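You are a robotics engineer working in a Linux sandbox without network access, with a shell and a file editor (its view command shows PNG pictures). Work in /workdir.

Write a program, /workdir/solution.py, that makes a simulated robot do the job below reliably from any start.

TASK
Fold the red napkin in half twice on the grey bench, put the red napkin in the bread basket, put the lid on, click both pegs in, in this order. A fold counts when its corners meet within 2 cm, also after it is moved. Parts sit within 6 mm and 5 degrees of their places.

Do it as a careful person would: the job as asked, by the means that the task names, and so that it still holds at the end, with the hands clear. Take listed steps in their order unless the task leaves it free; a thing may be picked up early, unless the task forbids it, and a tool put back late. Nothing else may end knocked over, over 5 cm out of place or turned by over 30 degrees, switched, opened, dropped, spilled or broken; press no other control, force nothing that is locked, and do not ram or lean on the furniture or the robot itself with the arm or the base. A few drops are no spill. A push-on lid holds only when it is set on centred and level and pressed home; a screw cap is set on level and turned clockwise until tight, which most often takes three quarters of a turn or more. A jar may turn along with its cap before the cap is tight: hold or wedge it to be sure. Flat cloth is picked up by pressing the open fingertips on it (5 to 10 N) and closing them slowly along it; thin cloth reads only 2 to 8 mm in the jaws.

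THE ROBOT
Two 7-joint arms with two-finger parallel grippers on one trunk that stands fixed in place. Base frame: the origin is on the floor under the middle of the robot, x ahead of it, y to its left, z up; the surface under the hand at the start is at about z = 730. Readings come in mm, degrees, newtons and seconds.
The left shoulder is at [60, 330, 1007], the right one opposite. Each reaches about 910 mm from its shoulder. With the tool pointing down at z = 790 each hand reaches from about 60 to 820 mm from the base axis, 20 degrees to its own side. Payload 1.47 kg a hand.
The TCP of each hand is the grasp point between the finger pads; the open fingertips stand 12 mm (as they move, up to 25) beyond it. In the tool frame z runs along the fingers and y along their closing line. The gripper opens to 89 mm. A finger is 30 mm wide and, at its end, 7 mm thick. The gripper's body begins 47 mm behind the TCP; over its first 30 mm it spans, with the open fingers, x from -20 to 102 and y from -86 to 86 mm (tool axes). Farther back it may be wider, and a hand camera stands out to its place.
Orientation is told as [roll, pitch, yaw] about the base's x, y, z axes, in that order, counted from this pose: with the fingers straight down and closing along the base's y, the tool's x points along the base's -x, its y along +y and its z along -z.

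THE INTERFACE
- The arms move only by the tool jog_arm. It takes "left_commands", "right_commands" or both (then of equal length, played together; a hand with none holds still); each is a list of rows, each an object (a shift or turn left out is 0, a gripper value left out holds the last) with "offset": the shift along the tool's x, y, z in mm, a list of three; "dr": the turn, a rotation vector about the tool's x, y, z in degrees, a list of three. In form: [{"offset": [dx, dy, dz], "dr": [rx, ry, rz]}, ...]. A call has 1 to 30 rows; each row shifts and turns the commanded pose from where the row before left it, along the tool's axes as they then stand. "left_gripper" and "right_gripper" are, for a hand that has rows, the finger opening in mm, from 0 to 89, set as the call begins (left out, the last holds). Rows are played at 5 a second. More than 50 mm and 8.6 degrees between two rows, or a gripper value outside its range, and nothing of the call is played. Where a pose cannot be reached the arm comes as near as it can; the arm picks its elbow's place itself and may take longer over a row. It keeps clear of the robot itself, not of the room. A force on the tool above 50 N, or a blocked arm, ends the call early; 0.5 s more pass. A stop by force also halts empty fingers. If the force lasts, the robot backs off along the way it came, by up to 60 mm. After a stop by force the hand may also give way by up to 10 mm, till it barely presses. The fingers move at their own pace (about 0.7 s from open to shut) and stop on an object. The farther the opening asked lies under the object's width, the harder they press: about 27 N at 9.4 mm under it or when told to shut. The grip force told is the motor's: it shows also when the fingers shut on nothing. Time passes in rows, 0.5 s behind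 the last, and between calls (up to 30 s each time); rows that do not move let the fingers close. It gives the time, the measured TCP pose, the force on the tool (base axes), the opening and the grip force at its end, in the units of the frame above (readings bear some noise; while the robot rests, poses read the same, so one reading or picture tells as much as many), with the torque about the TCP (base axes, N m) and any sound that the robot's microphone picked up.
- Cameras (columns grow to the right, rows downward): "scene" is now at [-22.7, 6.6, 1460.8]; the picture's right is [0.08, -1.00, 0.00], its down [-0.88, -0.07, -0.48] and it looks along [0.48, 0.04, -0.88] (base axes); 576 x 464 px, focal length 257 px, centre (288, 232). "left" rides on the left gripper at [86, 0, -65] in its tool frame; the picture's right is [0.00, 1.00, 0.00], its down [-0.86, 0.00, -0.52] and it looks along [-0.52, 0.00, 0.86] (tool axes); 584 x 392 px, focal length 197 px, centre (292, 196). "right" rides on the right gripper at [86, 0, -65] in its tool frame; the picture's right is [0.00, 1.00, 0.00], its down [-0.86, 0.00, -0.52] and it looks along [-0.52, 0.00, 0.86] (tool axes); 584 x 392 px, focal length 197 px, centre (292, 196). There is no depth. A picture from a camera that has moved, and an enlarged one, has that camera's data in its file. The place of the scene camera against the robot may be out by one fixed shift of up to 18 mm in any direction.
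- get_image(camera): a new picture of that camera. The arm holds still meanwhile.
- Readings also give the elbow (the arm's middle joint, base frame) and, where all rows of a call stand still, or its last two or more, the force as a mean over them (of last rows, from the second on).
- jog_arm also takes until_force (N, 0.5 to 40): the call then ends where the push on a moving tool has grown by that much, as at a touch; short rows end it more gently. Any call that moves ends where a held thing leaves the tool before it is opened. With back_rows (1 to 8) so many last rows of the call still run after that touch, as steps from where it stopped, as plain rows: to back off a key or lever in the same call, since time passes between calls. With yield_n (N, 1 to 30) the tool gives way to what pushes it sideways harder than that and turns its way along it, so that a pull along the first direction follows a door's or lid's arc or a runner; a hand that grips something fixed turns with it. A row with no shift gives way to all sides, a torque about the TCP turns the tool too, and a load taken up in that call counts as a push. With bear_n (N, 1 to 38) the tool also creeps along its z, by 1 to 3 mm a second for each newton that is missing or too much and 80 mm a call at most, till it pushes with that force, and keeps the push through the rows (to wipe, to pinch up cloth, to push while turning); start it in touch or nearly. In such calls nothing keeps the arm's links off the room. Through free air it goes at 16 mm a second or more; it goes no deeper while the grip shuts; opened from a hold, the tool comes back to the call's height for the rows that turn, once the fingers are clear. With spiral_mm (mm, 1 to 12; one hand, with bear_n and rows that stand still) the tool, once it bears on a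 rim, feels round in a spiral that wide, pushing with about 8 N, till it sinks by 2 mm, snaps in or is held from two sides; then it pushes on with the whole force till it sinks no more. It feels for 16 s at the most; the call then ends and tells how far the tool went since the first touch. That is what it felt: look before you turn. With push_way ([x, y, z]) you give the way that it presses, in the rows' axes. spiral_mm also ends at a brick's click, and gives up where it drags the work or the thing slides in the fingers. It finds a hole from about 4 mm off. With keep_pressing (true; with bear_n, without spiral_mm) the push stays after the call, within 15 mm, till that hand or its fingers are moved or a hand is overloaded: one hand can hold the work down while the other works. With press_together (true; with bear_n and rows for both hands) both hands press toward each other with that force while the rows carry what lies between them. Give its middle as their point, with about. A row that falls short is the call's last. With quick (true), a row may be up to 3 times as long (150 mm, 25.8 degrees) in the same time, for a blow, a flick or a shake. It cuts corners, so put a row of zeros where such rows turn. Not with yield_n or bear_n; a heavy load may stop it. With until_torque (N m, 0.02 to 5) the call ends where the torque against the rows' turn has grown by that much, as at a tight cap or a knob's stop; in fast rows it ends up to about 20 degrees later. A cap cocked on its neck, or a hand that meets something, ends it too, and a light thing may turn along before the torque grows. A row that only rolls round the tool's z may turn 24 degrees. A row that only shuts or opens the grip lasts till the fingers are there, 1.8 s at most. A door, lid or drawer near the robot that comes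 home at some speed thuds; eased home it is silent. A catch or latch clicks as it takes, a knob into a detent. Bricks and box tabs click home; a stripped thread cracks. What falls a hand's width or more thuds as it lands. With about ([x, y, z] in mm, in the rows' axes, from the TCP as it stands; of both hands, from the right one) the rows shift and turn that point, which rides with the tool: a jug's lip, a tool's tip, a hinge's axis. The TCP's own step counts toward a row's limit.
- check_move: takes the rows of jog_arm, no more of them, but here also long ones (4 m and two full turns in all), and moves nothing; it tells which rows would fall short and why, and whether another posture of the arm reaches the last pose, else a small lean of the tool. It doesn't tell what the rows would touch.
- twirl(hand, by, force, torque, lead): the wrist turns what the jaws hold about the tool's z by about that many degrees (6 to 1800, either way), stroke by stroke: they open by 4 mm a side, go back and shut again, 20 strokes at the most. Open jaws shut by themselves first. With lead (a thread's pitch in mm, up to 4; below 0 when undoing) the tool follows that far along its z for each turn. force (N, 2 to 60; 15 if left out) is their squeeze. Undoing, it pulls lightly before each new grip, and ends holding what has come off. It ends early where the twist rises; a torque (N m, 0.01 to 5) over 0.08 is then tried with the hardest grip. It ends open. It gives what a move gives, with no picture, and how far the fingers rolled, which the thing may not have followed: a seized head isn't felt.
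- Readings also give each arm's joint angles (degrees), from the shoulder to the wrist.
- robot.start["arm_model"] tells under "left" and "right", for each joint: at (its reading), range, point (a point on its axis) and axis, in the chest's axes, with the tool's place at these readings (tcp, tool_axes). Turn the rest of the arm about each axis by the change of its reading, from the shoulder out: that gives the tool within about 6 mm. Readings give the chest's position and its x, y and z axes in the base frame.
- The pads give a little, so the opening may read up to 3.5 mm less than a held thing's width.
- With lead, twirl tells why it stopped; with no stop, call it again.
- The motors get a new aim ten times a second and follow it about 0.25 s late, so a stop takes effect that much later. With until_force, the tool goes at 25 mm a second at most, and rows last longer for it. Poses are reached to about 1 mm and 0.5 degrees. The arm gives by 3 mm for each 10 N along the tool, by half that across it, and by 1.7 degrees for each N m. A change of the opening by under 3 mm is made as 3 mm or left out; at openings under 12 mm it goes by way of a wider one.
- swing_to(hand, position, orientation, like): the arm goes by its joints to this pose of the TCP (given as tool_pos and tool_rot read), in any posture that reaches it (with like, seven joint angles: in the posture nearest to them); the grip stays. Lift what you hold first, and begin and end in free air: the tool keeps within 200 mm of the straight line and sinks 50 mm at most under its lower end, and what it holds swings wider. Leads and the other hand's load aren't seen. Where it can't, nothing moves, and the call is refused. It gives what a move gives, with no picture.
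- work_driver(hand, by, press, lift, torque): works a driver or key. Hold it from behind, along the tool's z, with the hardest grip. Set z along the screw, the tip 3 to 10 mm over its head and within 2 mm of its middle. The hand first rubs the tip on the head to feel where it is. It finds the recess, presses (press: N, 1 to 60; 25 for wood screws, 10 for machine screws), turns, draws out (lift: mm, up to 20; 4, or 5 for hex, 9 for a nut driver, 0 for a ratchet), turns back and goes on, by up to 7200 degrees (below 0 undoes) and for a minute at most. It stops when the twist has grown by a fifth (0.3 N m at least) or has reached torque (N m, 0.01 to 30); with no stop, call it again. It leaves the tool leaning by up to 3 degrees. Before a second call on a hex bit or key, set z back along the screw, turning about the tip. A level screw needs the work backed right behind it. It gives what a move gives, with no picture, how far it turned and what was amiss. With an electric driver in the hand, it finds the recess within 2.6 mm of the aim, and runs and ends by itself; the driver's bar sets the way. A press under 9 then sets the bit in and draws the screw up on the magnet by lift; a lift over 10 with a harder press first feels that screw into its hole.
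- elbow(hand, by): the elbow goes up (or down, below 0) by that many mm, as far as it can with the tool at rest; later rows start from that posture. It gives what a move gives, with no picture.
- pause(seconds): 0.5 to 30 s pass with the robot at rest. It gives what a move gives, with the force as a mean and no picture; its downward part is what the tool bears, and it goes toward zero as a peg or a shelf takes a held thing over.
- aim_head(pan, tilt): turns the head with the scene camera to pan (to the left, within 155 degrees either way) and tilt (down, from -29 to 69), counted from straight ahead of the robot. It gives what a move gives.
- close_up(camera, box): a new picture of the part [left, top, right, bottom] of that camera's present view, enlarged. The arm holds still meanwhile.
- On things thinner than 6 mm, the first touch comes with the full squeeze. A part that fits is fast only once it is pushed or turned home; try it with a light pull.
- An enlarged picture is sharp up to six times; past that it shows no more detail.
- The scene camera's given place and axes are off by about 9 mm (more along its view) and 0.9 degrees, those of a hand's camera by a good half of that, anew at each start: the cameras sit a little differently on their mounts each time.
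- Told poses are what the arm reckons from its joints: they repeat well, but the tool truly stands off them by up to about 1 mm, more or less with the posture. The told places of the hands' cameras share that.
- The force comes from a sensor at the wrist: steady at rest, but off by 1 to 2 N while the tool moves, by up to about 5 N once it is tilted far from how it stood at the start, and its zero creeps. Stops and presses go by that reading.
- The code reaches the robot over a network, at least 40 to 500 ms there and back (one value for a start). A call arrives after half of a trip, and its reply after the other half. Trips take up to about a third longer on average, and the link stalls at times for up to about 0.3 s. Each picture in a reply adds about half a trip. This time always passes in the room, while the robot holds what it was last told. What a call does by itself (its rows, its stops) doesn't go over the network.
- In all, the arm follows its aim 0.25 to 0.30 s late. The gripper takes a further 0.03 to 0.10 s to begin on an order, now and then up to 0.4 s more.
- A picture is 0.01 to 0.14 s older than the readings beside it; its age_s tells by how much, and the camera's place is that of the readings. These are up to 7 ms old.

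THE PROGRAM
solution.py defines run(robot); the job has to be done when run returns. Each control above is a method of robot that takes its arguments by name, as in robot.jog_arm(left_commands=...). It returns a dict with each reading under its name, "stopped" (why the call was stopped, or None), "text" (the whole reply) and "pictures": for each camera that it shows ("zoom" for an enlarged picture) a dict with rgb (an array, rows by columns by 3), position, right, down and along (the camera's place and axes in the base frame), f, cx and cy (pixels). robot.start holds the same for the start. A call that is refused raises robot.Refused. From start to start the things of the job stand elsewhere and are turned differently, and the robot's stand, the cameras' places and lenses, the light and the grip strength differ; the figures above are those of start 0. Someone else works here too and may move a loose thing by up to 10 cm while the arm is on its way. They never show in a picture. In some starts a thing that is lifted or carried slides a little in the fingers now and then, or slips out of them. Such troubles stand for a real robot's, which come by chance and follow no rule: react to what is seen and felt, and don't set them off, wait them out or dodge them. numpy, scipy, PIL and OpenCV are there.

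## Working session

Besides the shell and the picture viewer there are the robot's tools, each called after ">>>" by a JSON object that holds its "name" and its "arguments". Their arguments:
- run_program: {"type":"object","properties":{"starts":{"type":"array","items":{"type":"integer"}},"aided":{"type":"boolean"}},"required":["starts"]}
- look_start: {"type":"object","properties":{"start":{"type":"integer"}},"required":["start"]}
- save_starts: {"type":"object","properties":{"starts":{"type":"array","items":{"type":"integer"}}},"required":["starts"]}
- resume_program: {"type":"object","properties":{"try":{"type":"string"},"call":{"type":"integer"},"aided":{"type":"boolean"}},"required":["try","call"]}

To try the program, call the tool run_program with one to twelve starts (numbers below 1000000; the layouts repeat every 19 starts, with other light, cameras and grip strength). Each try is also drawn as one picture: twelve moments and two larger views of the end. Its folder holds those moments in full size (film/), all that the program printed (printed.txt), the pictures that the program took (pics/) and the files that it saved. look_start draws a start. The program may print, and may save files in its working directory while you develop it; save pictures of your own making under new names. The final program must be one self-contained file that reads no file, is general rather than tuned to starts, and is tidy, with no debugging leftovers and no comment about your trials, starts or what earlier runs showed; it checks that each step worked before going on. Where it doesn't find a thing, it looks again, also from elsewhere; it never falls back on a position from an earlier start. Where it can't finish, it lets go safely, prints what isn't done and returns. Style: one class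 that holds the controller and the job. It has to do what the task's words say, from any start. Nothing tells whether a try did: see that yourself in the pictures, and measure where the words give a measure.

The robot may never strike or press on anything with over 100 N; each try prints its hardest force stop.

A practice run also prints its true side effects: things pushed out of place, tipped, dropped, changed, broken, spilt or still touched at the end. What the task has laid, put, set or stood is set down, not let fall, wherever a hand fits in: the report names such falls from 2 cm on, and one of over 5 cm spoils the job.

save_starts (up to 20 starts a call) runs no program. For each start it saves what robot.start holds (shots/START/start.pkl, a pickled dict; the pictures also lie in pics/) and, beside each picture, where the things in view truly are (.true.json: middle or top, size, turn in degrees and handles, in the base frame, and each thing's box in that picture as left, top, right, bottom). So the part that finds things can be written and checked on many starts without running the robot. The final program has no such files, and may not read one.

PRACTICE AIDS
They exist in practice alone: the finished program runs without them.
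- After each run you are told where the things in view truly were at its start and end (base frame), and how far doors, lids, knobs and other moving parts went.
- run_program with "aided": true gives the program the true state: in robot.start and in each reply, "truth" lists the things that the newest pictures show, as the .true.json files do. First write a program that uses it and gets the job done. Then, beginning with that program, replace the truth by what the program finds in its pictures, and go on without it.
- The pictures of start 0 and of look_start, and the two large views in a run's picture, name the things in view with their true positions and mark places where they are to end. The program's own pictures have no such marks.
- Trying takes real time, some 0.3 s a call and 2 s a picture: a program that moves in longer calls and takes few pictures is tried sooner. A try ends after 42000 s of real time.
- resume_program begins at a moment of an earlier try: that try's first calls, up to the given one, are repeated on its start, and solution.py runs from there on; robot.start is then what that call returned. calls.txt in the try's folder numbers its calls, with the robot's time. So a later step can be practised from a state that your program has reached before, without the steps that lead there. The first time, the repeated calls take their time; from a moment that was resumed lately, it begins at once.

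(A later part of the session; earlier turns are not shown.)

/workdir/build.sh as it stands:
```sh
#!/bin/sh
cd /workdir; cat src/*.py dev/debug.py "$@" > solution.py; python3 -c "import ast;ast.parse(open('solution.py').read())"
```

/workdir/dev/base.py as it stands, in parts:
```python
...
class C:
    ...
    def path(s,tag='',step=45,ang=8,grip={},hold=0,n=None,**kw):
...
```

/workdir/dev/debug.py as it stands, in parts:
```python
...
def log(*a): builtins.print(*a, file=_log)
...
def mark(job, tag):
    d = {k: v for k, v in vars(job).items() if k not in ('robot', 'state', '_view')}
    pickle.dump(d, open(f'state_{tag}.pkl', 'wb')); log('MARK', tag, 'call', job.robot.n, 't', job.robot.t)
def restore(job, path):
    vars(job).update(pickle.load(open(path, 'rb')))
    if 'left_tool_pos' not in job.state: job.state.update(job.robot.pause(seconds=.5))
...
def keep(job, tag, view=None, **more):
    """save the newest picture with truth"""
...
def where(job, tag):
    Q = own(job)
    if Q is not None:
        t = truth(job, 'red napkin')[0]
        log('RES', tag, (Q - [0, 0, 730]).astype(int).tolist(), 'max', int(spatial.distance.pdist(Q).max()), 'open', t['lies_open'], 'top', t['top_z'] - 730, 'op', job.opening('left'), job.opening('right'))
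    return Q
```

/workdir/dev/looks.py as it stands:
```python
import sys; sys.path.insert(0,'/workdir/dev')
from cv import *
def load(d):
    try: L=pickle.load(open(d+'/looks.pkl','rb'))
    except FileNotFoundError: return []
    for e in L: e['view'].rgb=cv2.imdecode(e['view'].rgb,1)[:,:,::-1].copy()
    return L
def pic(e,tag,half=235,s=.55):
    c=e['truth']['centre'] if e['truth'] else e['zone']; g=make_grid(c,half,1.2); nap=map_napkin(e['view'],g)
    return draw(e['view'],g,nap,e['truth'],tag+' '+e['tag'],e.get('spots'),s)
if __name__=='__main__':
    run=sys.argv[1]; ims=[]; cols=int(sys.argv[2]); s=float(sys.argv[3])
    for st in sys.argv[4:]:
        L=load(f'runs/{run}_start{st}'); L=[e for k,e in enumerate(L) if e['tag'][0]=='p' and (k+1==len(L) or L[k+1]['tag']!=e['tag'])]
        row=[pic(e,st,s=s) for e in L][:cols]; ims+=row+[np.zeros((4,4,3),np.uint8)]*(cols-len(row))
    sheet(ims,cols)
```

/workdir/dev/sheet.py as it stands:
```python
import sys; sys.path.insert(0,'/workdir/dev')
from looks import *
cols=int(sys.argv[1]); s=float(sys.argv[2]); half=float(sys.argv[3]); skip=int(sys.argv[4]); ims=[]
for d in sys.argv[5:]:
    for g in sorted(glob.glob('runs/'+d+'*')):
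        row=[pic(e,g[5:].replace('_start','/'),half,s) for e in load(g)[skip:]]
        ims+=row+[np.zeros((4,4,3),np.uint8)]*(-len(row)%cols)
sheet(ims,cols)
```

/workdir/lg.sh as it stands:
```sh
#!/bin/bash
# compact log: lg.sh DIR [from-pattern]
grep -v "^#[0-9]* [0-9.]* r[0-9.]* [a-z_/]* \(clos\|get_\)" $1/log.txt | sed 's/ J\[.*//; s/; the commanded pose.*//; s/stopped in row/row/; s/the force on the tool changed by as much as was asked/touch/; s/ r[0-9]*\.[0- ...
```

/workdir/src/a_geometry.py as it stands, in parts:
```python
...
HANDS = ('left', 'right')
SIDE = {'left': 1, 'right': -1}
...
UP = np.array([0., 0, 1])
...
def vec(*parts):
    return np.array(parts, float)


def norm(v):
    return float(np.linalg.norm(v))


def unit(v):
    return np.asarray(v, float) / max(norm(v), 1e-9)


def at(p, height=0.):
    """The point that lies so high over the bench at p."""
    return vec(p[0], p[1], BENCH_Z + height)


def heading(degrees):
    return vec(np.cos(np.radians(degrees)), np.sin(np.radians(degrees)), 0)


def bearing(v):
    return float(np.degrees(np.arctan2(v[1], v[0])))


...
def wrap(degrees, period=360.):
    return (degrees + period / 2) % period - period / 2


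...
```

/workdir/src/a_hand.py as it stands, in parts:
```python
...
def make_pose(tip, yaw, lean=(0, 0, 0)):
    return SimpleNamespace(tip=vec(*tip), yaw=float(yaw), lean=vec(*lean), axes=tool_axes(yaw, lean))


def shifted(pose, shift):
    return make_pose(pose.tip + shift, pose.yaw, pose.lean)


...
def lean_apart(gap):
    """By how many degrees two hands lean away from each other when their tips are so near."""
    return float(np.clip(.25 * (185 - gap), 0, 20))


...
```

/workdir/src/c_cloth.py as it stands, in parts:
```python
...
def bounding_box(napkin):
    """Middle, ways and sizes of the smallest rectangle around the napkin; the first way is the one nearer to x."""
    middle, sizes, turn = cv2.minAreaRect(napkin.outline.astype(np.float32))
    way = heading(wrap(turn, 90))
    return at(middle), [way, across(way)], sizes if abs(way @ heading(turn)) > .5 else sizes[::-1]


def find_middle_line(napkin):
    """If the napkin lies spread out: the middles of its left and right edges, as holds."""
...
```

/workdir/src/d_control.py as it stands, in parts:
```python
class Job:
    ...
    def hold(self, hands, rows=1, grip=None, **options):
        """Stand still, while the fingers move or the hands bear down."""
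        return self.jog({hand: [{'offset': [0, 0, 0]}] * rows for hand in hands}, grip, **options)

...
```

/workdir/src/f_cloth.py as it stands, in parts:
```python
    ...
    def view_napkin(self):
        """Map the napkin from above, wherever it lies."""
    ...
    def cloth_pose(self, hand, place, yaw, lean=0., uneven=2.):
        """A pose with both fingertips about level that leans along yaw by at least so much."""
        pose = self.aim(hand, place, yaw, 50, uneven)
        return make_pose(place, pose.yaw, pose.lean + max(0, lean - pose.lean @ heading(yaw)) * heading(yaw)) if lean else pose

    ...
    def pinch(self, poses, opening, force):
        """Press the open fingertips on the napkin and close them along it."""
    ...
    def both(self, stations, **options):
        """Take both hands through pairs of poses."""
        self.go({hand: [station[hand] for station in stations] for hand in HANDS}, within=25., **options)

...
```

```bash
cd /workdir; grep "RES\|Error\|MARK" runs/051_start35/log.txt | cut -c1-200; python3 dev/sheet.py 3 1.0 200 0 051
```

```text
RES flat call 2 t 253 sides 345 339 340 341 diag 485 480 open 0.98 top 14.0
RES flat [[668, -168, 1], [323, -166, 1], [323, 173, 1], [663, 173, 2]] max 485 open 0.98 top 14.0 op 0.0 0.0
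RES mid err [ 1.5 -0.2 -1.5] [-0.1 -1.  -1. ]
RES free [([0.9, -0.7, 0.6], [0.0, 0.0, 0.0]), ([-0.5, -0.1, 0.1], [0.0, 0.0, 0.0])]
RES pressed [([-1.0, 1.1, 8.4], [-0.01, 0.1, -0.02]), ([-2.3, -1.8, 9.6], [-0.07, 0.18, 0.03])]
RES pressed [([-1.2, 1.0, 8.4], [0.01, 0.07, -0.01]), ([-2.1, -1.6, 8.3], [-0.05, 0.16, 0.02])]
RES pressed [[668, -168, 1], [323, -166, 1], [323, 173, 1], [663, 173, 2]] max 485 open 0.98 top 14.0 op 71.0 71.0
RES closed [([-0.1, -0.2, 8.8], [-0.03, 0.0, 0.0]), ([-1.0, -0.4, 8.3], [-0.03, 0.04, -0.01])]
RES closed [[635, -170, 1], [360, -168, 1], [359, 175, 2], [630, 173, 2]] max 441 open 0.81 top 32.0 op 3.3 2.2
RES hang [[675, -172, 47], [671, -167, 49], [656, 174, 50], [667, 171, 50]] max 346 open 0.1 top 216.0 op 3.3 2.2
RES laid [[585, -172, 2], [579, -167, 1], [569, 177, 1], [580, 172, 5]] max 349 open 0.45 top 45.0 op 3.3 2.2
RES opened [[585, -171, 2], [579, -167, 1], [570, 177, 1], [580, 172, 3]] max 348 open 0.49 top 28.0 op 44.0 43.7
RES left [[585, -171, 2], [579, -167, 1], [570, 177, 1], [580, 172, 4]] max 348 open 0.49 top 27.0 op 44.0 43.7
RES half call 22 t 292 sides 7 344 11 343 diag 348 339 open 0.49 top 27.0
MARK half call 22 t 291.9
RES box [502.5   1.  730. ] (172.39749145507812, 354.1761474609375) [578.5   2.8 730. ]
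RES free [([0.2, -0.3, 0.1], [0.0, 0.0, 0.0]), ([-0.6, -0.3, -0.1], [0.0, 0.0, 0.0])]
RES pressed [([0.8, 1.3, 8.5], [0.21, -0.01, 0.0]), ([-5.4, -2.8, 11.3], [-0.24, 0.22, -0.09])]
RES pressed [([-0.1, 2.1, 10.8], [0.3, -0.02, 0.02]), ([-3.5, -2.1, 8.7], [-0.18, 0.16, -0.05])]
RES pressed [[585, -171, 2], [579, -167, 1], [569, 177, 1], [580, 172, 2]] max 348 open 0.49 top 22.0 op 81.8 81.0
RES closed [([0.0, 1.7, 11.1], [0.02, 0.01, 0.01]), ([-0.6, -2.7, 10.9], [-0.15, 0.04, 0.0])]
RES closed [[611, -127, 2], [597, -133, 1], [583, 140, 1], [594, 133, 4]] max 273 open 0.41 top 35.0 op 3.0 7.0
RES hang [[638, -10, 1], [657, -47, 1], [667, -69, 1], [654, -11, 2]] max 65 open 0.11 top 207.0 op 0.0 2.2
RES laid [[609, 24, 1], [635, -2, 1], [618, -47, 1], [576, 5, 1]] max 71 open 0.2 top 36.0 op 0.0 2.2
RES opened [[610, 24, 1], [637, -1, 1], [620, -46, 1], [575, 6, 1]] max 70 open 0.21 top 32.0 op 43.7 43.7
RES left [[610, 24, 1], [637, -1, 1], [620, -46, 1], [575, 6, 1]] max 70 open 0.21 top 32.0 op 43.7 43.7
RES quarter call 46 t 346 sides 36 48 68 39 diag 70 62 open 0.21 top 32.0
MARK quarter call 46 t 346.3
```

View /workdir/view/m.png

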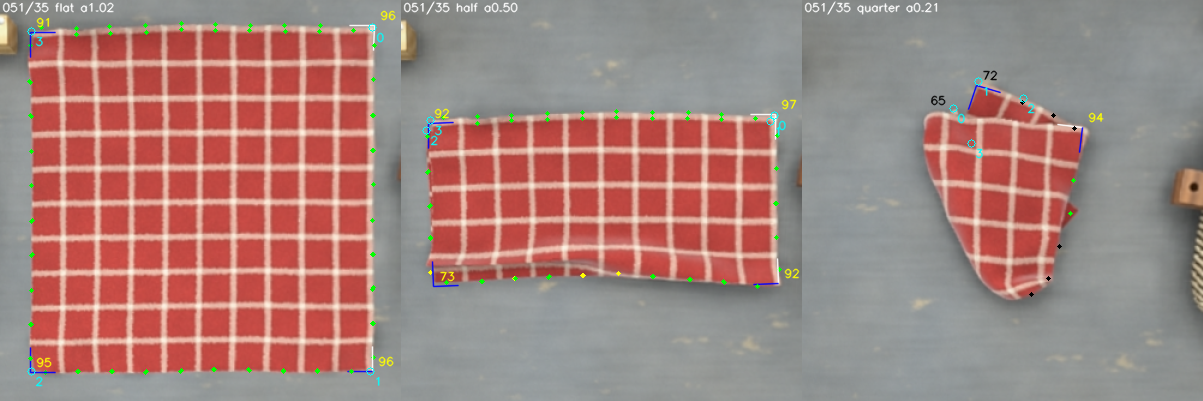

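```bash
cd /workdir; ./lg.sh runs/051_start35 330 | sed -n '/MARK half/,$p' | grep -v RES | cut -c1-330
```

```text
MARK half call 22 t 291.9
#23 299.8 double/travel left=30 right=30 leftG=80.0 rightG=80.0 l [542.8 -6.4 866.3] y-167 l[-11. 2.] F[0.9, -0.3, 0.2] o79.9/0 r [425.3 -60.4 853.9] y-40 l[12. -0.] F[-0.5, -0.5, -0.2] o79.5/0
#24 302.7 double/travel left=10 right=10 leftG=80.0 rightG=80.0 l [555.8 3.6 747.8] y180 l[-14. -0.] F[0.2, -0.3, 0.1] o79.9/0 r [428.9 5.6 750.1] y-1 l[14. 0.] F[-0.6, -0.3, -0.1] o79.5/0
#25 304.6 double/press/travel left=5 right=5 leftG=80.0 rightG=80.0 l [556. 2.7 748.5] y179 l[-14. 0.] F[0.1, 0.0, 0.6] o79.9/0 r [427.5 4.3 747.5] y-1 l[14. -0.] F[-0.9, -0.2, -0.5] o79.5/0
#26 306.3 double/press left=4 right=4 until_force=10 l [557.9 4. 726.1] y179 l[-14. 0.] F[0.2, 0.4, 1.0] o79.9/0 r [428.9 4.5 726.7] y-0 l[14. -0.] F[-0.3, -0.2, -0.1] o79.5/0
#27 307.6 double/press/hold left=2 right=2 bear_n=10 l [557.8 3.5 725.3] y180 l[-13. 0.] F[0.8, 1.3, 8.5][0.24, 0.0, -0.03] o80.7/4 r [429.9 5.6 723.9] y-0 l[14. -0.] F[-5.4, -2.8, 11.3][-0.18, 0.12, -0.07] o82.1/6
#28 309.1 double/hold left=3 right=3 bear_n=10 l [557.8 3.2 725.1] y180 l[-13. 0.] F[-0.1, 2.1, 10.8][0.33, -0.01, -0.01] o81.8/4 r [429.9 5.5 724.1] y-0 l[14. -0.] F[-3.5, -2.1, 8.7][-0.12, 0.06, -0.03] o81.0/4
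#30 313.0 double/hold left=1 right=1 leftG=0.0 rightG=0.0 bear_n=10 l [560.1 2.3 734.5] y180 l[-14. 0.] F[0.0, 1.7, 11.1][0.05, 0.02, -0.02] o3.0/28 r [430.4 5.6 733.8] y-0 l[15. 0.] F[-0.6, -2.7, 10.9][-0.09, -0.06, 0.02] o7.0/25
#32 314.5 double left=1 right=1 l [557.2 3.9 739.7] y179 l[-14. 0.] F[0.6, -0.4, 0.1] o3.0/28 r [427.9 4.8 740. ] y-0 l[14. 0.] F[-0.2, -0.3, -0.4] o3.0/13
#33 321.4 double left=30 right=30 l [615.7 37. 912.9] y-139 l[-11. -9.] F[-5.8, -8.6, -0.8] o3.0/28 r [529.6 -32.2 918. ] y-103 l[11. 10.] F[5.7, 8.2, 0.5] o3.0/28
#34 328.3 double left=30 right=30 l [661.1 41.6 914.7] y-91 l[ -0. -16.] F[5.3, -30.5, -4.5] o3.0/27 r [657.1 -32. 919.3] y92 l[-1. 17.] F[-5.6, 29.8, 4.1] o2.2/28
#35 329.8 double left=3 right=3 l [661. 41.6 914.7] y-91 l[ -0. -16.] F[5.4, -30.3, -4.4] o3.0/28 r [657. -32. 919.3] y92 l[-1. 17.] F[-5.6, 29.9, 4.1] o2.2/28
#36 331.6 double left=6 right=6 l [672.2 89.1 914.6] y-89 l[ 1. -12.] F[0.4, 0.0, 0.0] o0.0/23 r [674.9 -93. 913.2] y88 l[ 1. 11.] F[-0.6, -0.2, -0.5] o2.2/28 > row 5 (left hand): the held thing left the tool
#37 333.7 double left=6 right=6 l [666.3 65.5 914.6] y-90 l[ 0. -14.] F[0.7, -0.5, 0.2] o0.0/23 r [666.1 -63.2 915.3] y90 l[ 0. 14.] F[-0.3, -0.2, -0.5] o2.2/28
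#39 337.8 double left=14 right=14 l [445.6 66.2 745.6] y-90 l[ -0. -14.] F[0.6, -0.5, -0.1] o0.0/23 r [447.1 -62.6 745.5] y90 l[ 0. 14.] F[0.8, -0.6, 2.3] o2.2/28
#41 339.8 double/hold left=1 right=1 leftG=44.0 rightG=44.0 l [445.7 66.1 745.6] y-90 l[ -0. -14.] F[0.6, -0.5, 0.0] o43.7/0 r [446.7 -62.9 744. ] y90 l[ 0. 14.] F[-0.3, -0.2, -0.2] o43.7/0
#43 342.1 double left=5 right=5 l [446.4 65.8 849.7] y-90 l[ 0. -14.] F[0.2, -0.5, -0.7] o43.7/0 r [446.6 -63.4 849.8] y90 l[-0. 14.] F[0.0, -0.6, -0.4] o43.7/0
#45 346.3 view_napkin/travel left=14 right=14 l [ 472.1 -61.7 1104.1] y-90 l[ 7. 13.] F[0.0, -0.2, 0.6] o43.7/0 r [ 399.7 -440.3 1009. ] y90 F[-0.4, 0.0, -0.3] o43.7/0
MARK quarter call 46 t 346.3
```

View /workdir/runs/051_start35/film.png

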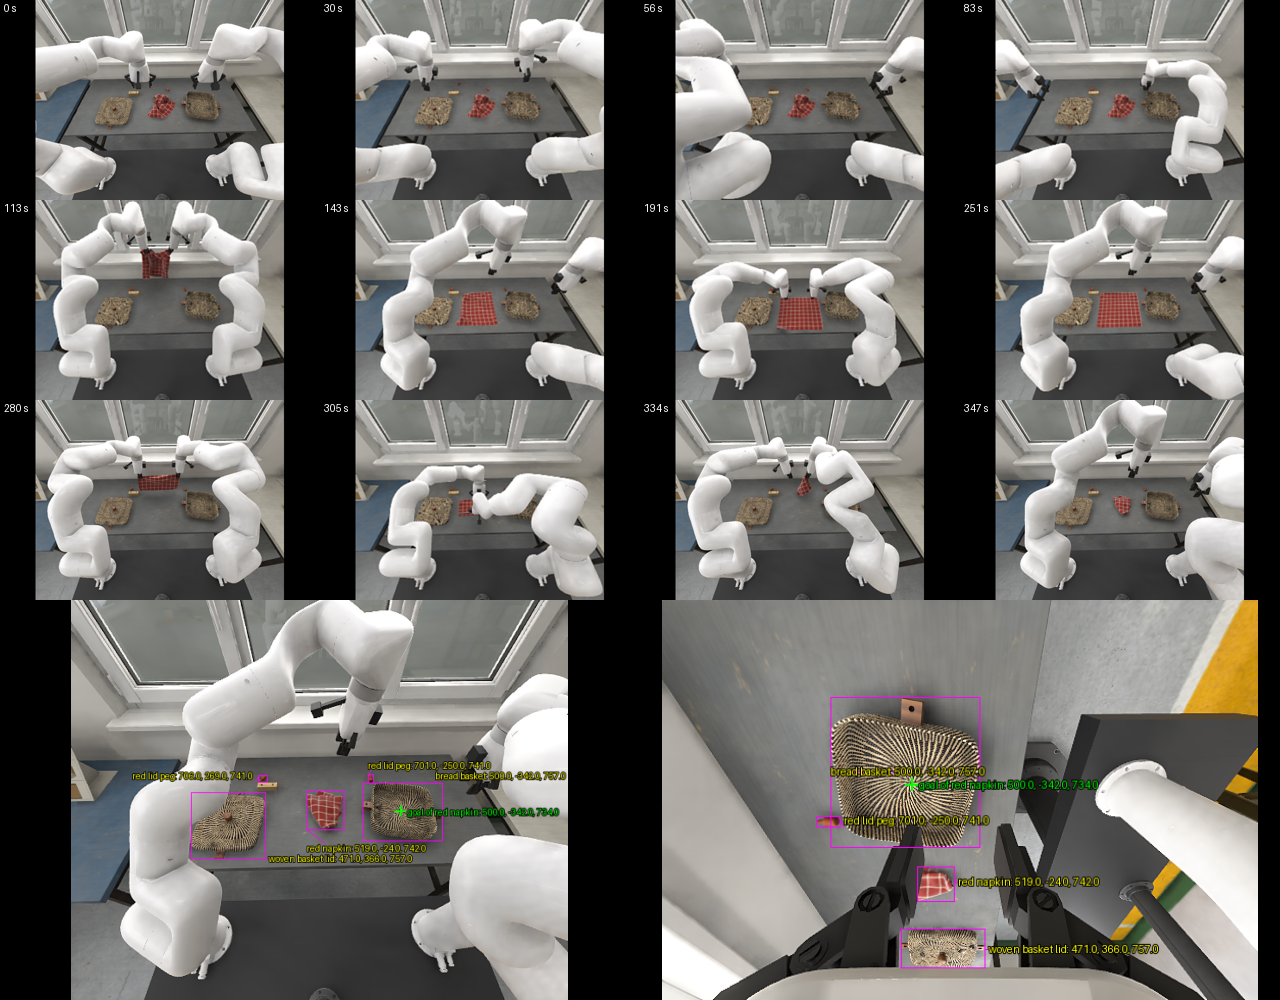

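```bash
cd /workdir; cat > dev/kb.py <<'E'
def pair(job, centre, turn, height, gap, pitch=0.):
    """hands side by side about centre; left at turn+90; pitch: fingers point along heading(turn)"""
    out = {}
    for h in HANDS:
        way = -SIDE[h] * heading(turn + 90)
        tip = at(centre - way * gap / 2, height)
        p = job.cloth_pose(h, tip, bearing(way), lean_apart(gap), 40.)
        out[h] = make_pose(tip, p.yaw, p.lean + (pitch - p.lean @ heading(turn)) * heading(turn)) if pitch else p
    return out
def double(job, a, b, opening, force, pitch, goal, turn2, way, wide=44, quiet=False):
    """a: left place, b: right place; lays along way*heading(turn2) so that the result is centred on goal"""
    gap, centre, turn = norm(a - b), (a + b) / 2, wrap(bearing(a - b) - 90)
    poses = {h: job.cloth_pose(h, p, bearing(q - p), lean_apart(gap)) for h, p, q in (('left', a, b), ('right', b, a))}
    job.pinch(poses, opening, force); quiet or where(job, 'closed')
    c = lambda d: goal + way * d * heading(turn2)
    st = [{h: shifted(poses[h], UP * 110) for h in HANDS}, pair(job, centre, turn, 175, gap), pair(job, c(-160), turn2, 175, gap)]
    job.both(st, step=25., settle=4); quiet or where(job, 'hang')
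    job.both([pair(job, c(d), turn2, z, gap, -way * p * pitch) for d, z, p in ((-155, 155, 0), (-95, 125, .3), (-5, 45, .8), (35, 35, 1), (60, 14 + pitch / 8, 1))], step=25.); quiet or where(job, 'laid')
    job.hold(HANDS, 1, grip=wide)
    job.both([pair(job, c(85), turn2, 27, gap, -way * pitch), pair(job, c(105), turn2, 70, gap, -way * pitch), pair(job, c(60), turn2, 120, gap)])
    job.heap = job.zone[None, :2]
    return where(job, 'left')
def first(job, pitch, op=70, wide=44):
    nap = job.view_napkin(); mid = find_middle_line(nap)
    L, R = mid['left'].place, mid['right'].place; w = unit(R - L)
    Q = double(job, L + 20 * w, R - 20 * w, op, 8, pitch, job.zone + vec(20, 0, 0), 0, -1, wide)
    nap = job.view_napkin(); keep(job, 'half'); mark(job, 'half')
    return nap, Q
E
cat > dev/k3.py <<'E'
def main(job):
    restore(job, '../049_start35/state_flat.pkl')
    nap, Q = first(job, 45, wide=30)
    centre, (ahead, left), sizes = bounding_box(nap); far = at(Q.mean(0)); log('RES box', centre, sizes, far)
    Q = double(job, far - 24 * ahead, far - (sizes[0] - 30) * ahead, 72, 10, 30, centre - vec(0, 10, 0), -90, -1, 34)
    nap = job.view_napkin(); keep(job, 'quarter'); mark(job, 'quarter')
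E
./build.sh dev/kb.py dev/k3.py
```

```text
(no output)
```

>>> {"name": "resume_program", "arguments": {"try": "049_start35", "call": 101, "aided": true}}

```text
start 35: the program ran to its end; ended at 316 s after 27 calls; force stops 0; side effects: bread napkin is still touched; picture: runs/052_start35/film.png
truly, at the start (base frame, mm): red napkin middle [526.0, -12.0, 750.0], its own corners [[620.0, 35.0, 731.0], [551.0, -68.0, 731.0], [546.0, -139.0, 735.0], [436.0, 107.0, 731.0]], 30% lying open; grey bench top [575.0, -10.0, 730.0], turned -90.0 degrees; bread basket top [500.0, -342.0, 734.0], turned 170.0 degrees; bread basket middle [500.0, -342.0, 757.0], turned 170.0 degrees; woven basket lid middle [471.0, 366.0, 757.0], turned -93.0 degrees; red lid peg middle [775.0, 201.0, 740.0], turned -22.0 degrees; red lid peg middle [703.0, -76.0, 740.0], turned -146.0 degrees
truly, at the end (base frame, mm): red napkin middle [531.0, -53.0, 847.0], its own corners [[615.0, -70.0, 775.0], [611.0, -52.0, 763.0], [582.0, -24.0, 731.0], [572.0, -6.0, 794.0]], 11% lying open; grey bench top [575.0, -10.0, 730.0], turned -90.0 degrees; bread basket top [500.0, -342.0, 734.0], turned 170.0 degrees; bread basket middle [500.0, -342.0, 757.0], turned 170.0 degrees; woven basket lid middle [471.0, 366.0, 757.0], turned -93.0 degrees; red lid peg middle [706.0, 269.0, 741.0], turned 56.0 degrees; red lid peg middle [701.0, -250.0, 741.0], turned 92.0 degrees
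ERR a hand does not get to its place
```

```bash
cd /workdir; grep "RES\|Error\|MARK" runs/052_start35/log.txt | cut -c1-200; python3 dev/sheet.py 3 1.2 200 0 052
```

```text
RES closed [[638, -168, 1], [352, -165, 1], [359, 178, 2], [629, 175, 3]] max 444 open 0.81 top 33.0 op 3.3 12.6
RES hang [[705, -169, 36], [690, -159, 26], [688, 180, 40], [693, 173, 40]] max 349 open 0.11 top 197.0 op 3.3 12.6
RES laid [[606, -169, 2], [616, -160, 4], [599, 182, 1], [600, 174, 5]] max 351 open 0.47 top 36.0 op 3.3 12.9
RES left [[606, -169, 2], [615, -160, 4], [599, 182, 1], [600, 174, 3]] max 351 open 0.49 top 29.0 op 30.0 30.0
RES half call 17 t 288 sides 12 342 8 343 diag 351 334 open 0.49 top 29.0
MARK half call 17 t 288.1
RES box [530.3   3.8 730. ] (174.0, 357.73846435546875) [605.    6.8 730. ]
RES closed [[609, -132, 2], [613, -131, 2], [591, 166, 1], [602, 139, 1]] max 298 open 0.39 top 41.0 op 3.3 3.3
    raise RuntimeError('a hand does not get to its place')
RuntimeError: a hand does not get to its place
```

View /workdir/view/m.png

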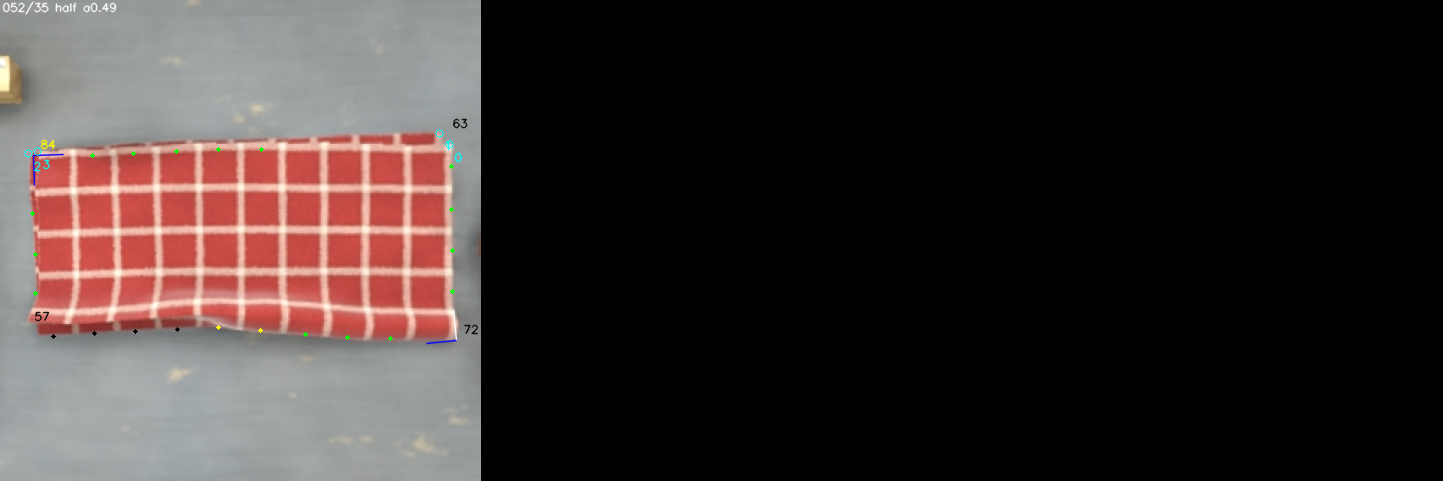

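```bash
cd /workdir; grep -v "RES\|clos\|get_" runs/052_start35/log.txt | sed -n '3,200p' | tr -s ' ' | cut -c1-210 | head -90
```

```text
 r [ 400.5 -440.3 1010. ] y90 l[-0. -0.] F[-0.5, -0.1, -0.1] o0.0/22 J[16, -27, -28, 128, -13, 76, 84]
#3 259.0 r8.0 double/pinch/press/travel jog_ left=11 right=11 leftG=70.0 rightG=70.0
 l [493.4 154.4 747.8] y-90 l[-0. 0.] F[0.6, -0.4, 0.1] o69.9/0 J[0, 20, 22, 129, -14, 33, 122]
 r [ 493.6 -145.7 748.3] y90 l[-0. 0.] F[-0.4, 0.0, 0.3] o69.9/0 J[32, 19, -9, 128, 6, 33, 109]
#4 261.2 r4.8 first/double/pinch/press jog_ left=4 right=4 until_force=8
 l [494.5 153.3 725.3] y-90 l[-0. 0.] F[0.7, -0.3, 0.9] o69.9/0 J[0, 24, 22, 128, -18, 30, 125]
 r [ 495.8 -147.9 725.3] y90 l[0. 0.] F[-0.3, 0.0, 0.5] o69.9/0 J[31, 23, -8, 128, 7, 29, 108]
 > stopped in row 4 (right hand): the force on the tool changed by as much as was asked; the commanded pose now lies on the row's line, as far along as the tool got
#5 262.4 r4.4 double/pinch/press/hold jog_ left=2 right=2 bear_n=8
 l [494.9 152.8 724.6] y-90 l[-0. 0.] F[-1.8, 1.0, 10.0][0.1, 0.27, -0.02] o71.0/3 J[0, 24, 22, 128, -18, 31, 125]
 r [ 496.3 -147.5 724.6] y90 l[0. 0.] F[-2.3, -0.6, 9.4][-0.02, 0.13, 0.0] o71.0/3 J[31, 23, -8, 128, 7, 29, 108]
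#6 268.3 r30.6 first/double/pinch/hold jog_ left=1 right=1 leftG=0.0 rightG=0.0 bear_n=8
 l [495.5 151.9 731.1] y-90 l[0. 0.] F[-1.3, -0.4, 10.4][0.11, 0.23, 0.01] o3.3/4 J[0, 23, 22, 128, -17, 31, 125]
 r [ 496.7 -146.9 731.5] y90 l[0. 0.] F[-1.6, 0.1, 7.2][-0.05, 0.05, -0.02] o12.6/26 J[31, 22, -8, 128, 6, 30, 108]
#7 269.4 r7.3 first/double/pinch jog_ left=1 right=1
 l [494.4 153.2 737.8] y-90 l[-0. 0.] F[0.3, -0.1, 0.2] o3.3/4 J[-1, 22, 22, 128, -16, 32, 124]
 r [ 495.3 -148.3 738.8] y90 l[0. 0.] F[-0.8, -0.3, -0.5] o12.6/25 J[32, 20, -9, 129, 6, 31, 108]
#9 274.7 r32.2 first/double jog_ left=20 right=20
 l [686.2 151.8 905.6] y-90 l[-0. -0.] F[0.3, -0.2, 0.3] o3.3/4 J[2, 41, 22, 68, -15, 74, 113]
 r [ 686.3 -147.9 904.9] y90 l[-0. -0.] F[-0.5, -0.2, -0.3] o12.6/25 J[23, 40, -11, 67, 7, 74, 102]
#11 279.8 r34.3 first/double jog_ left=13 right=13
 l [466.4 153. 748.9] y-90 l[45. -0.] F[0.9, -0.6, 0.6] o3.3/4 J[88, 37, -44, 160, 19, -38, 128]
 r [ 466.8 -149.1 749.5] y90 l[45. -0.] F[-0.4, -0.3, -0.4] o12.9/26 J[100, 47, -59, 161, 0, -35, 151]
#13 281.6 r8.5 first/double/hold jog_ left=1 right=1 leftG=30.0 rightG=30.0
 l [466.8 152.9 748.8] y-90 l[45. -0.] F[0.8, -0.5, 0.6] o30.0/0 J[87, 37, -44, 160, 19, -38, 128]
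 r [ 467.2 -148.9 749.6] y90 l[45. -0.] F[-0.5, -0.3, -0.3] o30.0/0 J[100, 46, -59, 161, 0, -35, 151]
#14 284.3 r7.7 first/double jog_ left=9 right=9
 l [466.8 152.8 850.7] y-90 l[ 0. -0.] F[0.5, -0.1, 0.7] o30.0/0 J[106, 26, -87, 129, 33, 54, 89]
 r [ 466.5 -148.7 850.3] y90 l[0. 0.] F[-0.9, -0.6, -0.1] o30.0/0 J[148, -4, -123, 130, -5, 47, 118]
#16 288.1 r4.3 first/view_napkin/travel jog_ left=12 right=12
 l [ 468.8 -63.6 1103.1] y-90 l[ 7. 13.] F[0.4, -0.3, 0.0] o30.0/0 J[82, 44, -72, 49, 29, 109, 118]
 r [ 399.8 -440.5 1009.1] y90 l[0. 0.] F[-0.6, -0.2, 0.0] o30.0/0 J[131, 27, -154, 129, 12, 76, 61]
MARK half call 17 t 288.1
#18 296.0 r11.4 double/pinch/press/travel jog_ left=30 right=30 leftG=72.0 rightG=72.0
 l [566. -4.8 866.4] y-167 l[-12. 2.] F[0.7, -0.4, 0.0] o72.2/0 J[56, 51, -45, 65, 36, 89, 28]
 r [452.8 -58.9 852.8] y-40 l[14. -0.] F[-0.6, -0.4, -0.3] o72.2/0 J[147, -4, -110, 135, -22, 35, -86]
#19 298.7 r4.9 double/pinch/press/travel jog_ left=7 right=7 leftG=72.0 rightG=72.0
 l [582.4 6.3 751.1] y180 l[-16. -0.] F[0.3, -0.3, -0.3] o72.2/0 J[47, 60, -34, 63, 37, 82, 13]
 r [461. 6.9 750.9] y0 l[16. 0.] F[-0.5, -0.2, -0.5] o72.2/0 J[166, -41, -120, 122, -73, 46, -86]
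#20 300.5 r7.4 double/pinch/press jog_ left=4 right=4 until_force=10
 l [581.3 6.2 729.7] y180 l[-16. -0.] F[1.1, -0.2, 1.4] o72.2/0 J[48, 62, -34, 64, 37, 79, 12]
 r [461.6 7. 729.4] y0 l[16. 0.] F[-0.7, -0.4, 0.0] o72.2/0 J[166, -46, -120, 121, -79, 48, -83]
#21 301.8 r6.1 double/pinch/press/hold jog_ left=2 right=2 bear_n=10
 l [581.5 6.3 728.8] y180 l[-16. 0.] F[0.2, 1.1, 8.4][0.23, -0.04, -0.01] o73.3/3 J[48, 62, -34, 64, 37, 79, 13]
 r [463.2 8.2 727.6] y0 l[16. -0.] F[-3.4, -1.9, 10.6][-0.15, 0.05, 0.0] o73.3/4 J[167, -47, -120, 121, -79, 48, -83]
#22 307.6 r38.0 double/pinch/hold jog_ left=1 right=1 leftG=0.0 rightG=0.0 bear_n=10
 l [582.8 3.6 735.6] y180 l[-16. -0.] F[0.6, -2.3, 9.9][0.0, 0.02, -0.03] o3.3/12 J[48, 61, -34, 64, 37, 79, 13]
 r [463.3 8.1 734.4] y-0 l[17. 0.] F[0.7, -0.9, 10.3][-0.06, -0.07, 0.0] o3.3/9 J[166, -46, -119, 121, -79, 48, -82]
#23 308.7 r9.3 double/pinch jog_ left=1 right=1
 l [580.8 6.3 740. ] y-180 l[-16. 0.] F[0.3, -0.9, 0.2] o3.3/12 J[47, 61, -34, 64, 36, 80, 13]
 r [461.5 6.5 739.3] y-0 l[16. 0.] F[-0.3, -0.2, -0.2] o3.3/8 J[165, -46, -118, 122, -78, 49, -83]
#25 312.8 r35.8 double jog_ left=19 right=19
 l [583.2 -35.3 905.5] y180 l[-16. -1.] F[0.4, -0.6, -0.4] o3.3/12 J[34, 67, -26, 18, 33, 110, 28]
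 r [463.7 -41.7 906.2] y0 l[16. -0.] F[-0.2, -0.1, -0.4] o3.3/8 J[133, -34, -84, 125, -56, 60, -103]
 > left hand out of reach, approached as far as the arm can: row 10 (row 10: the arm is stretched; short by 7.0 mm and 0.0 degrees)
#26 314.7 r16.2 double jog_ left=10 right=10
 l [582. -38.3 905.2] y180 l[-16. -2.] F[0.0, -0.2, -0.1] o3.3/12 J[36, 66, -26, 21, 33, 108, 28]
 r [465.4 -62.6 905.9] y0 l[16. -0.] F[0.1, 0.1, -0.4] o3.3/8 J[127, -35, -80, 128, -56, 60, -104]
 > left hand out of reach, approached as far as the arm can: row 1 (row 1: the arm is stretched; short by 18.0 mm and 1.0 degrees)
#27 316.0 r10.7 double jog_ left=10 right=10
 l [581.4 -40. 904.9] y180 l[-16. -2.] F[-1.7, -1.2, 0.2] o3.3/13 J[35, 66, -25, 21, 32, 108, 28]
 r [466.4 -80.1 905.2] y0 l[16. -0.] F[1.8, 1.2, -0.8] o3.3/9 J[122, -37, -78, 130, -57, 60, -105]
 > left hand out of reach, approached as far as the arm can: row 1 (row 1: the arm is stretched; short by 21.0 mm and 1.0 degrees)
Traceback (most recent call last):
 File "solution.py", line 1407, in run
 try: main(job)
 ~~~~^^^^^
 File "solution.py", line 1473, in main
 Q = double(job, far - 24 * ahead, far - (sizes[0] - 30) * ahead, 72, 10, 30, centre - vec(0, 10, 0), -90, -1, 34)
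 File "solution.py", line 1457, in double
 job.both(st, step=25., settle=4); quiet or where(job, 'hang')
 ~~~~~~~~^^^^^^^^^^^^^^^^^^^^^^^^
 File "solution.py", line 1244, in both
 self.go({hand: [station[hand] for station in stations] for hand in HANDS}, within=25., **options)
 ~~~~~~~^^^^^^^^^^^^^^^^^^^^^^^^^^^^^^^^^^^^^^^^^^^^^^^^^^^^^^^^^^^^^^^^^^^^^^^^^^^^^^^^^^^^^^^^^^
 File "solution.py", line 720, in go
 raise RuntimeError('a hand does not get to its place')
RuntimeError: a hand does not get to its place
```

```bash
cd /workdir; cat > dev/kb.py <<'E'
def run_no(): return int(os.path.basename(os.getcwd()).split('_')[0])
def pair(job, centre, turn, height, gap, flipped=(), uneven=40.):
    out = {}
    for h in HANDS:
        way = -SIDE[h] * heading(turn + 90)
        out[h] = job.cloth_pose(h, at(centre - way * gap / 2, height), bearing(way) + 180 * (h in flipped), lean_apart(gap), uneven)
    return out
def double(job, a, b, opening, force, goal, turn2, way, flipped=(), wipe=55, low=10, wide=44, quiet=False):
    """a: left place, b: right place; lays along way*heading(turn2) so that the result is centred on goal"""
    gap, centre, turn = norm(a - b), (a + b) / 2, wrap(bearing(a - b) - 90)
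    poses = pair(job, centre, turn, 0, gap, flipped, 2.)
    job.pinch(poses, opening, force); quiet or where(job, 'closed')
    c = lambda d: goal + way * d * heading(turn2); P = lambda d, z: pair(job, c(d), turn2, z, gap, flipped)
    top = 190 - opening / 2 + 15
    st = [{h: shifted(poses[h], UP * 110) for h in HANDS}] + [pair(job, centre + s * (c(-145) - centre), turn + s * (turn2 - turn), top, gap, flipped) for s in (0, .33, .67, 1)]
    job.both(st, step=25., settle=4); quiet or where(job, 'hang')
    end = 88 - opening / 2
    job.both([P(d, z) for d, z in ((-140, top - 20), (-85, top - 50), (-5, 45), (end - 25, 30), (end, low))], step=25.); quiet or where(job, 'laid')
    job.hold(HANDS, 1, grip=wide)
    job.both([P(end + wipe, low), P(end + wipe + 10, 80)], step=20.)
    job.heap = job.zone[None, :2]
    return where(job, 'left')
def first(job, op, wipe, low=10, quiet=False):
    nap = job.view_napkin(); mid = find_middle_line(nap)
    L, R = mid['left'].place, mid['right'].place; w = unit(R - L)
    Q = double(job, L + 20 * w, R - 20 * w, op, 8, job.zone + vec(20, 20, 0), -60, -1, ('right',), wipe, low, quiet=quiet)
    nap = job.view_napkin(); keep(job, 'half'); mark(job, 'half')
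    return nap, Q
def second(job, nap, Q, op, force, wipe, way=1, low=12, inset=(30, 24), quiet=False):
    centre, ways, sizes = bounding_box(nap); k = int(np.argmin(sizes)); edge = at(Q.mean(0)); w = ways[k] * np.sign((centre - edge) @ ways[k])
    log('RES box', centre, sizes, edge)
    Q = double(job, edge + (sizes[k] - inset[0]) * w, edge + inset[1] * w, op, force, job.zone, 0, way, (), wipe, low, quiet=quiet)
    nap = job.view_napkin(); keep(job, 'quarter'); mark(job, 'quarter')
    return nap, Q
E
cat > dev/k3.py <<'E'
def main(job):
    restore(job, '../049_start35/state_flat.pkl')
    op1, wipe1, op2, f2, wipe2 = [(46, 50, 72, 10, 60), (70, 65, 72, 13, 60), (46, 10, 50, 10, 10)][(run_no() - 53) % 3]
    nap, Q = first(job, op1, wipe1)
    second(job, nap, Q, op2, f2, wipe2)
E
./build.sh dev/kb.py dev/k3.py
```

```text
(no output)
```

>>> {"name": "resume_program", "arguments": {"try": "049_start35", "call": 101, "aided": true}}

```text
start 35: the program ran to its end; ended at 326 s after 32 calls; force stops 0; side effects: none; picture: runs/053_start35/film.png
truly, at the start (base frame, mm): red napkin middle [526.0, -12.0, 750.0], its own corners [[620.0, 35.0, 731.0], [551.0, -68.0, 731.0], [546.0, -139.0, 735.0], [436.0, 107.0, 731.0]], 30% lying open; grey bench top [575.0, -10.0, 730.0], turned -90.0 degrees; bread basket top [500.0, -342.0, 734.0], turned 170.0 degrees; bread basket middle [500.0, -342.0, 757.0], turned 170.0 degrees; woven basket lid middle [471.0, 366.0, 757.0], turned -93.0 degrees; red lid peg middle [775.0, 201.0, 740.0], turned -22.0 degrees; red lid peg middle [703.0, -76.0, 740.0], turned -146.0 degrees
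truly, at the end (base frame, mm): red napkin middle [504.0, -9.0, 733.0], its own corners [[425.0, -93.0, 735.0], [421.0, -87.0, 733.0], [422.0, -88.0, 731.0], [434.0, -92.0, 731.0]], 26% lying open; grey bench top [575.0, -10.0, 730.0], turned -90.0 degrees; bread basket top [500.0, -342.0, 734.0], turned 170.0 degrees; bread basket middle [500.0, -342.0, 757.0], turned 170.0 degrees; woven basket lid middle [471.0, 366.0, 757.0], turned -93.0 degrees; red lid peg middle [706.0, 269.0, 741.0], turned 56.0 degrees; red lid peg middle [701.0, -250.0, 741.0], turned 92.0 degrees
```

>>> {"name": "resume_program", "arguments": {"try": "049_start35", "call": 101, "aided": true}}

```text
start 35: the program ran to its end; ended at 327 s after 32 calls; force stops 0; side effects: none; picture: runs/054_start35/film.png
truly, at the start (base frame, mm): red napkin middle [526.0, -12.0, 750.0], its own corners [[620.0, 35.0, 731.0], [551.0, -68.0, 731.0], [546.0, -139.0, 735.0], [436.0, 107.0, 731.0]], 30% lying open; grey bench top [575.0, -10.0, 730.0], turned -90.0 degrees; bread basket top [500.0, -342.0, 734.0], turned 170.0 degrees; bread basket middle [500.0, -342.0, 757.0], turned 170.0 degrees; woven basket lid middle [471.0, 366.0, 757.0], turned -93.0 degrees; red lid peg middle [775.0, 201.0, 740.0], turned -22.0 degrees; red lid peg middle [703.0, -76.0, 740.0], turned -146.0 degrees
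truly, at the end (base frame, mm): red napkin middle [605.0, 26.0, 738.0], its own corners [[506.0, -45.0, 732.0], [507.0, -39.0, 731.0], [516.0, -32.0, 731.0], [545.0, -47.0, 731.0]], 25% lying open; grey bench top [575.0, -10.0, 730.0], turned -90.0 degrees; bread basket top [500.0, -342.0, 734.0], turned 170.0 degrees; bread basket middle [500.0, -342.0, 757.0], turned 170.0 degrees; woven basket lid middle [471.0, 366.0, 757.0], turned -93.0 degrees; red lid peg middle [706.0, 269.0, 741.0], turned 56.0 degrees; red lid peg middle [701.0, -250.0, 741.0], turned 92.0 degrees
```

>>> {"name": "resume_program", "arguments": {"try": "049_start35", "call": 101, "aided": true}}

```text
start 35: the program ran to its end; ended at 326 s after 32 calls; force stops 0; side effects: none; picture: runs/055_start35/film.png
truly, at the start (base frame, mm): red napkin middle [526.0, -12.0, 750.0], its own corners [[620.0, 35.0, 731.0], [551.0, -68.0, 731.0], [546.0, -139.0, 735.0], [436.0, 107.0, 731.0]], 30% lying open; grey bench top [575.0, -10.0, 730.0], turned -90.0 degrees; bread basket top [500.0, -342.0, 734.0], turned 170.0 degrees; bread basket middle [500.0, -342.0, 757.0], turned 170.0 degrees; woven basket lid middle [471.0, 366.0, 757.0], turned -93.0 degrees; red lid peg middle [775.0, 201.0, 740.0], turned -22.0 degrees; red lid peg middle [703.0, -76.0, 740.0], turned -146.0 degrees
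truly, at the end (base frame, mm): red napkin middle [502.0, -8.0, 733.0], its own corners [[414.0, -88.0, 733.0], [414.0, -87.0, 732.0], [424.0, -89.0, 731.0], [443.0, -95.0, 731.0]], 27% lying open; grey bench top [575.0, -10.0, 730.0], turned -90.0 degrees; bread basket top [500.0, -342.0, 734.0], turned 170.0 degrees; bread basket middle [500.0, -342.0, 757.0], turned 170.0 degrees; woven basket lid middle [471.0, 366.0, 757.0], turned -93.0 degrees; red lid peg middle [706.0, 269.0, 741.0], turned 56.0 degrees; red lid peg middle [701.0, -250.0, 741.0], turned 92.0 degrees
```

```bash
cd /workdir; for r in 053 054 055; do echo $r $(stat -c %y runs/${r}_start35/solution.py); grep "RES\|Error\|MARK" runs/${r}_start35/log.txt | grep -v "sides\|raise" | cut -c1-160; done; python3 dev/sheet.py 2 0.9 200 0 053 054 055
```

```text
053 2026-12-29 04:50:07.929766403 +0000
RES closed [[650, -170, 1], [345, -167, 1], [344, 176, 1], [646, 174, 1]] max 461 open 0.88 top 25.0 op 2.2 2.2
RES hang [[456, -198, 27], [458, -189, 29], [750, -11, 31], [752, -23, 30]] max 348 open 0.1 top 200.0 op 2.2 2.2
RES laid [[423, -144, 2], [425, -140, 1], [719, 36, 2], [717, 32, 4]] max 346 open 0.49 top 27.0 op 2.2 2.2
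RES left [[423, -144, 2], [425, -140, 1], [719, 36, 2], [717, 32, 4]] max 346 open 0.51 top 14.0 op 43.7 44.0
MARK half call 17 t 292.0
RES box [532.2  16.7 730. ] (349.1845397949219, 177.20953369140625) [571. -54. 730.]
RES closed [[457, -127, 2], [456, -124, 1], [692, 22, 2], [686, 15, 4]] max 278 open 0.42 top 42.0 op 3.7 3.7
RES hang [[346, -82, 31], [352, -81, 33], [367, -87, 27], [376, -87, 38]] max 31 open 0.08 top 200.0 op 3.7 3.7
RES laid [[420, -90, 4], [423, -88, 3], [423, -89, 1], [435, -92, 1]] max 15 open 0.21 top 42.0 op 3.7 3.7
RES left [[425, -93, 5], [421, -87, 3], [422, -88, 1], [434, -92, 1]] max 14 open 0.26 top 18.0 op 43.7 43.7
MARK quarter call 32 t 325.3
054 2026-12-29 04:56:17.241787221 +0000
RES closed [[633, -169, 1], [360, -166, 1], [359, 177, 1], [629, 174, 3]] max 441 open 0.81 top 39.0 op 3.3 1.9
RES hang [[458, -202, 33], [459, -190, 34], [743, 0, 36], [747, -16, 35]] max 349 open 0.11 top 200.0 op 3.3 1.9
RES laid [[420, -138, 2], [423, -133, 1], [719, 41, 1], [716, 37, 5]] max 348 open 0.45 top 40.0 op 3.3 1.9
RES left [[420, -138, 2], [423, -133, 1], [719, 41, 1], [716, 36, 3]] max 348 open 0.49 top 28.0 op 43.7 44.0
MARK half call 17 t 293.9
RES box [533.   18.4 730. ] (352.6848449707031, 171.9590301513672) [569.5 -48.5 730. ]
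RES closed [[465, -130, 2], [464, -126, 1], [687, 13, 1], [685, 8, 1]] max 264 open 0.38 top 38.0 op 3.0 3.3
RES hang [[331, -82, 33], [339, -78, 28], [362, -78, 28], [376, -79, 43]] max 46 open 0.11 top 200.0 op 3.0 3.3
RES laid [[421, -93, 2], [421, -87, 1], [428, -80, 1], [458, -90, 1]] max 37 open 0.22 top 44.0 op 4.1 3.3
RES left [[503, -46, 2], [504, -40, 1], [513, -33, 1], [541, -48, 1]] max 38 open 0.21 top 96.0 op 44.0 43.3
MARK quarter call 32 t 326.8
055 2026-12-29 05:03:39.397262686 +0000
RES closed [[650, -170, 1], [344, -167, 1], [343, 176, 1], [645, 173, 2]] max 462 open 0.89 top 25.0 op 2.2 2.2
RES hang [[453, -195, 26], [456, -189, 29], [746, -8, 31], [750, -22, 31]] max 347 open 0.11 top 201.0 op 2.2 2.2
RES laid [[421, -144, 2], [423, -139, 1], [719, 33, 1], [718, 30, 4]] max 346 open 0.49 top 26.0 op 2.2 2.2
RES left [[421, -144, 2], [423, -139, 1], [719, 33, 1], [718, 30, 4]] max 346 open 0.51 top 14.0 op 43.7 44.0
MARK half call 17 t 291.8
RES box [531.6  15.9 730. ] (348.3449401855469, 177.61463928222656) [570.2 -55.  730. ]
RES closed [[440, -134, 2], [441, -131, 1], [703, 19, 2], [701, 16, 3]] max 304 open 0.46 top 29.0 op 3.0 3.3
RES hang [[337, -82, 25], [352, -78, 19], [379, -84, 24], [395, -86, 38]] max 59 open 0.07 top 198.0 op 3.0 3.3
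RES laid [[414, -88, 3], [414, -87, 2], [424, -89, 1], [443, -95, 1]] max 30 open 0.25 top 30.0 op 3.3 3.3
RES left [[414, -88, 3], [414, -87, 2], [424, -89, 1], [443, -95, 1]] max 30 open 0.27 top 26.0 op 44.4 43.7
MARK quarter call 32 t 325.9
```

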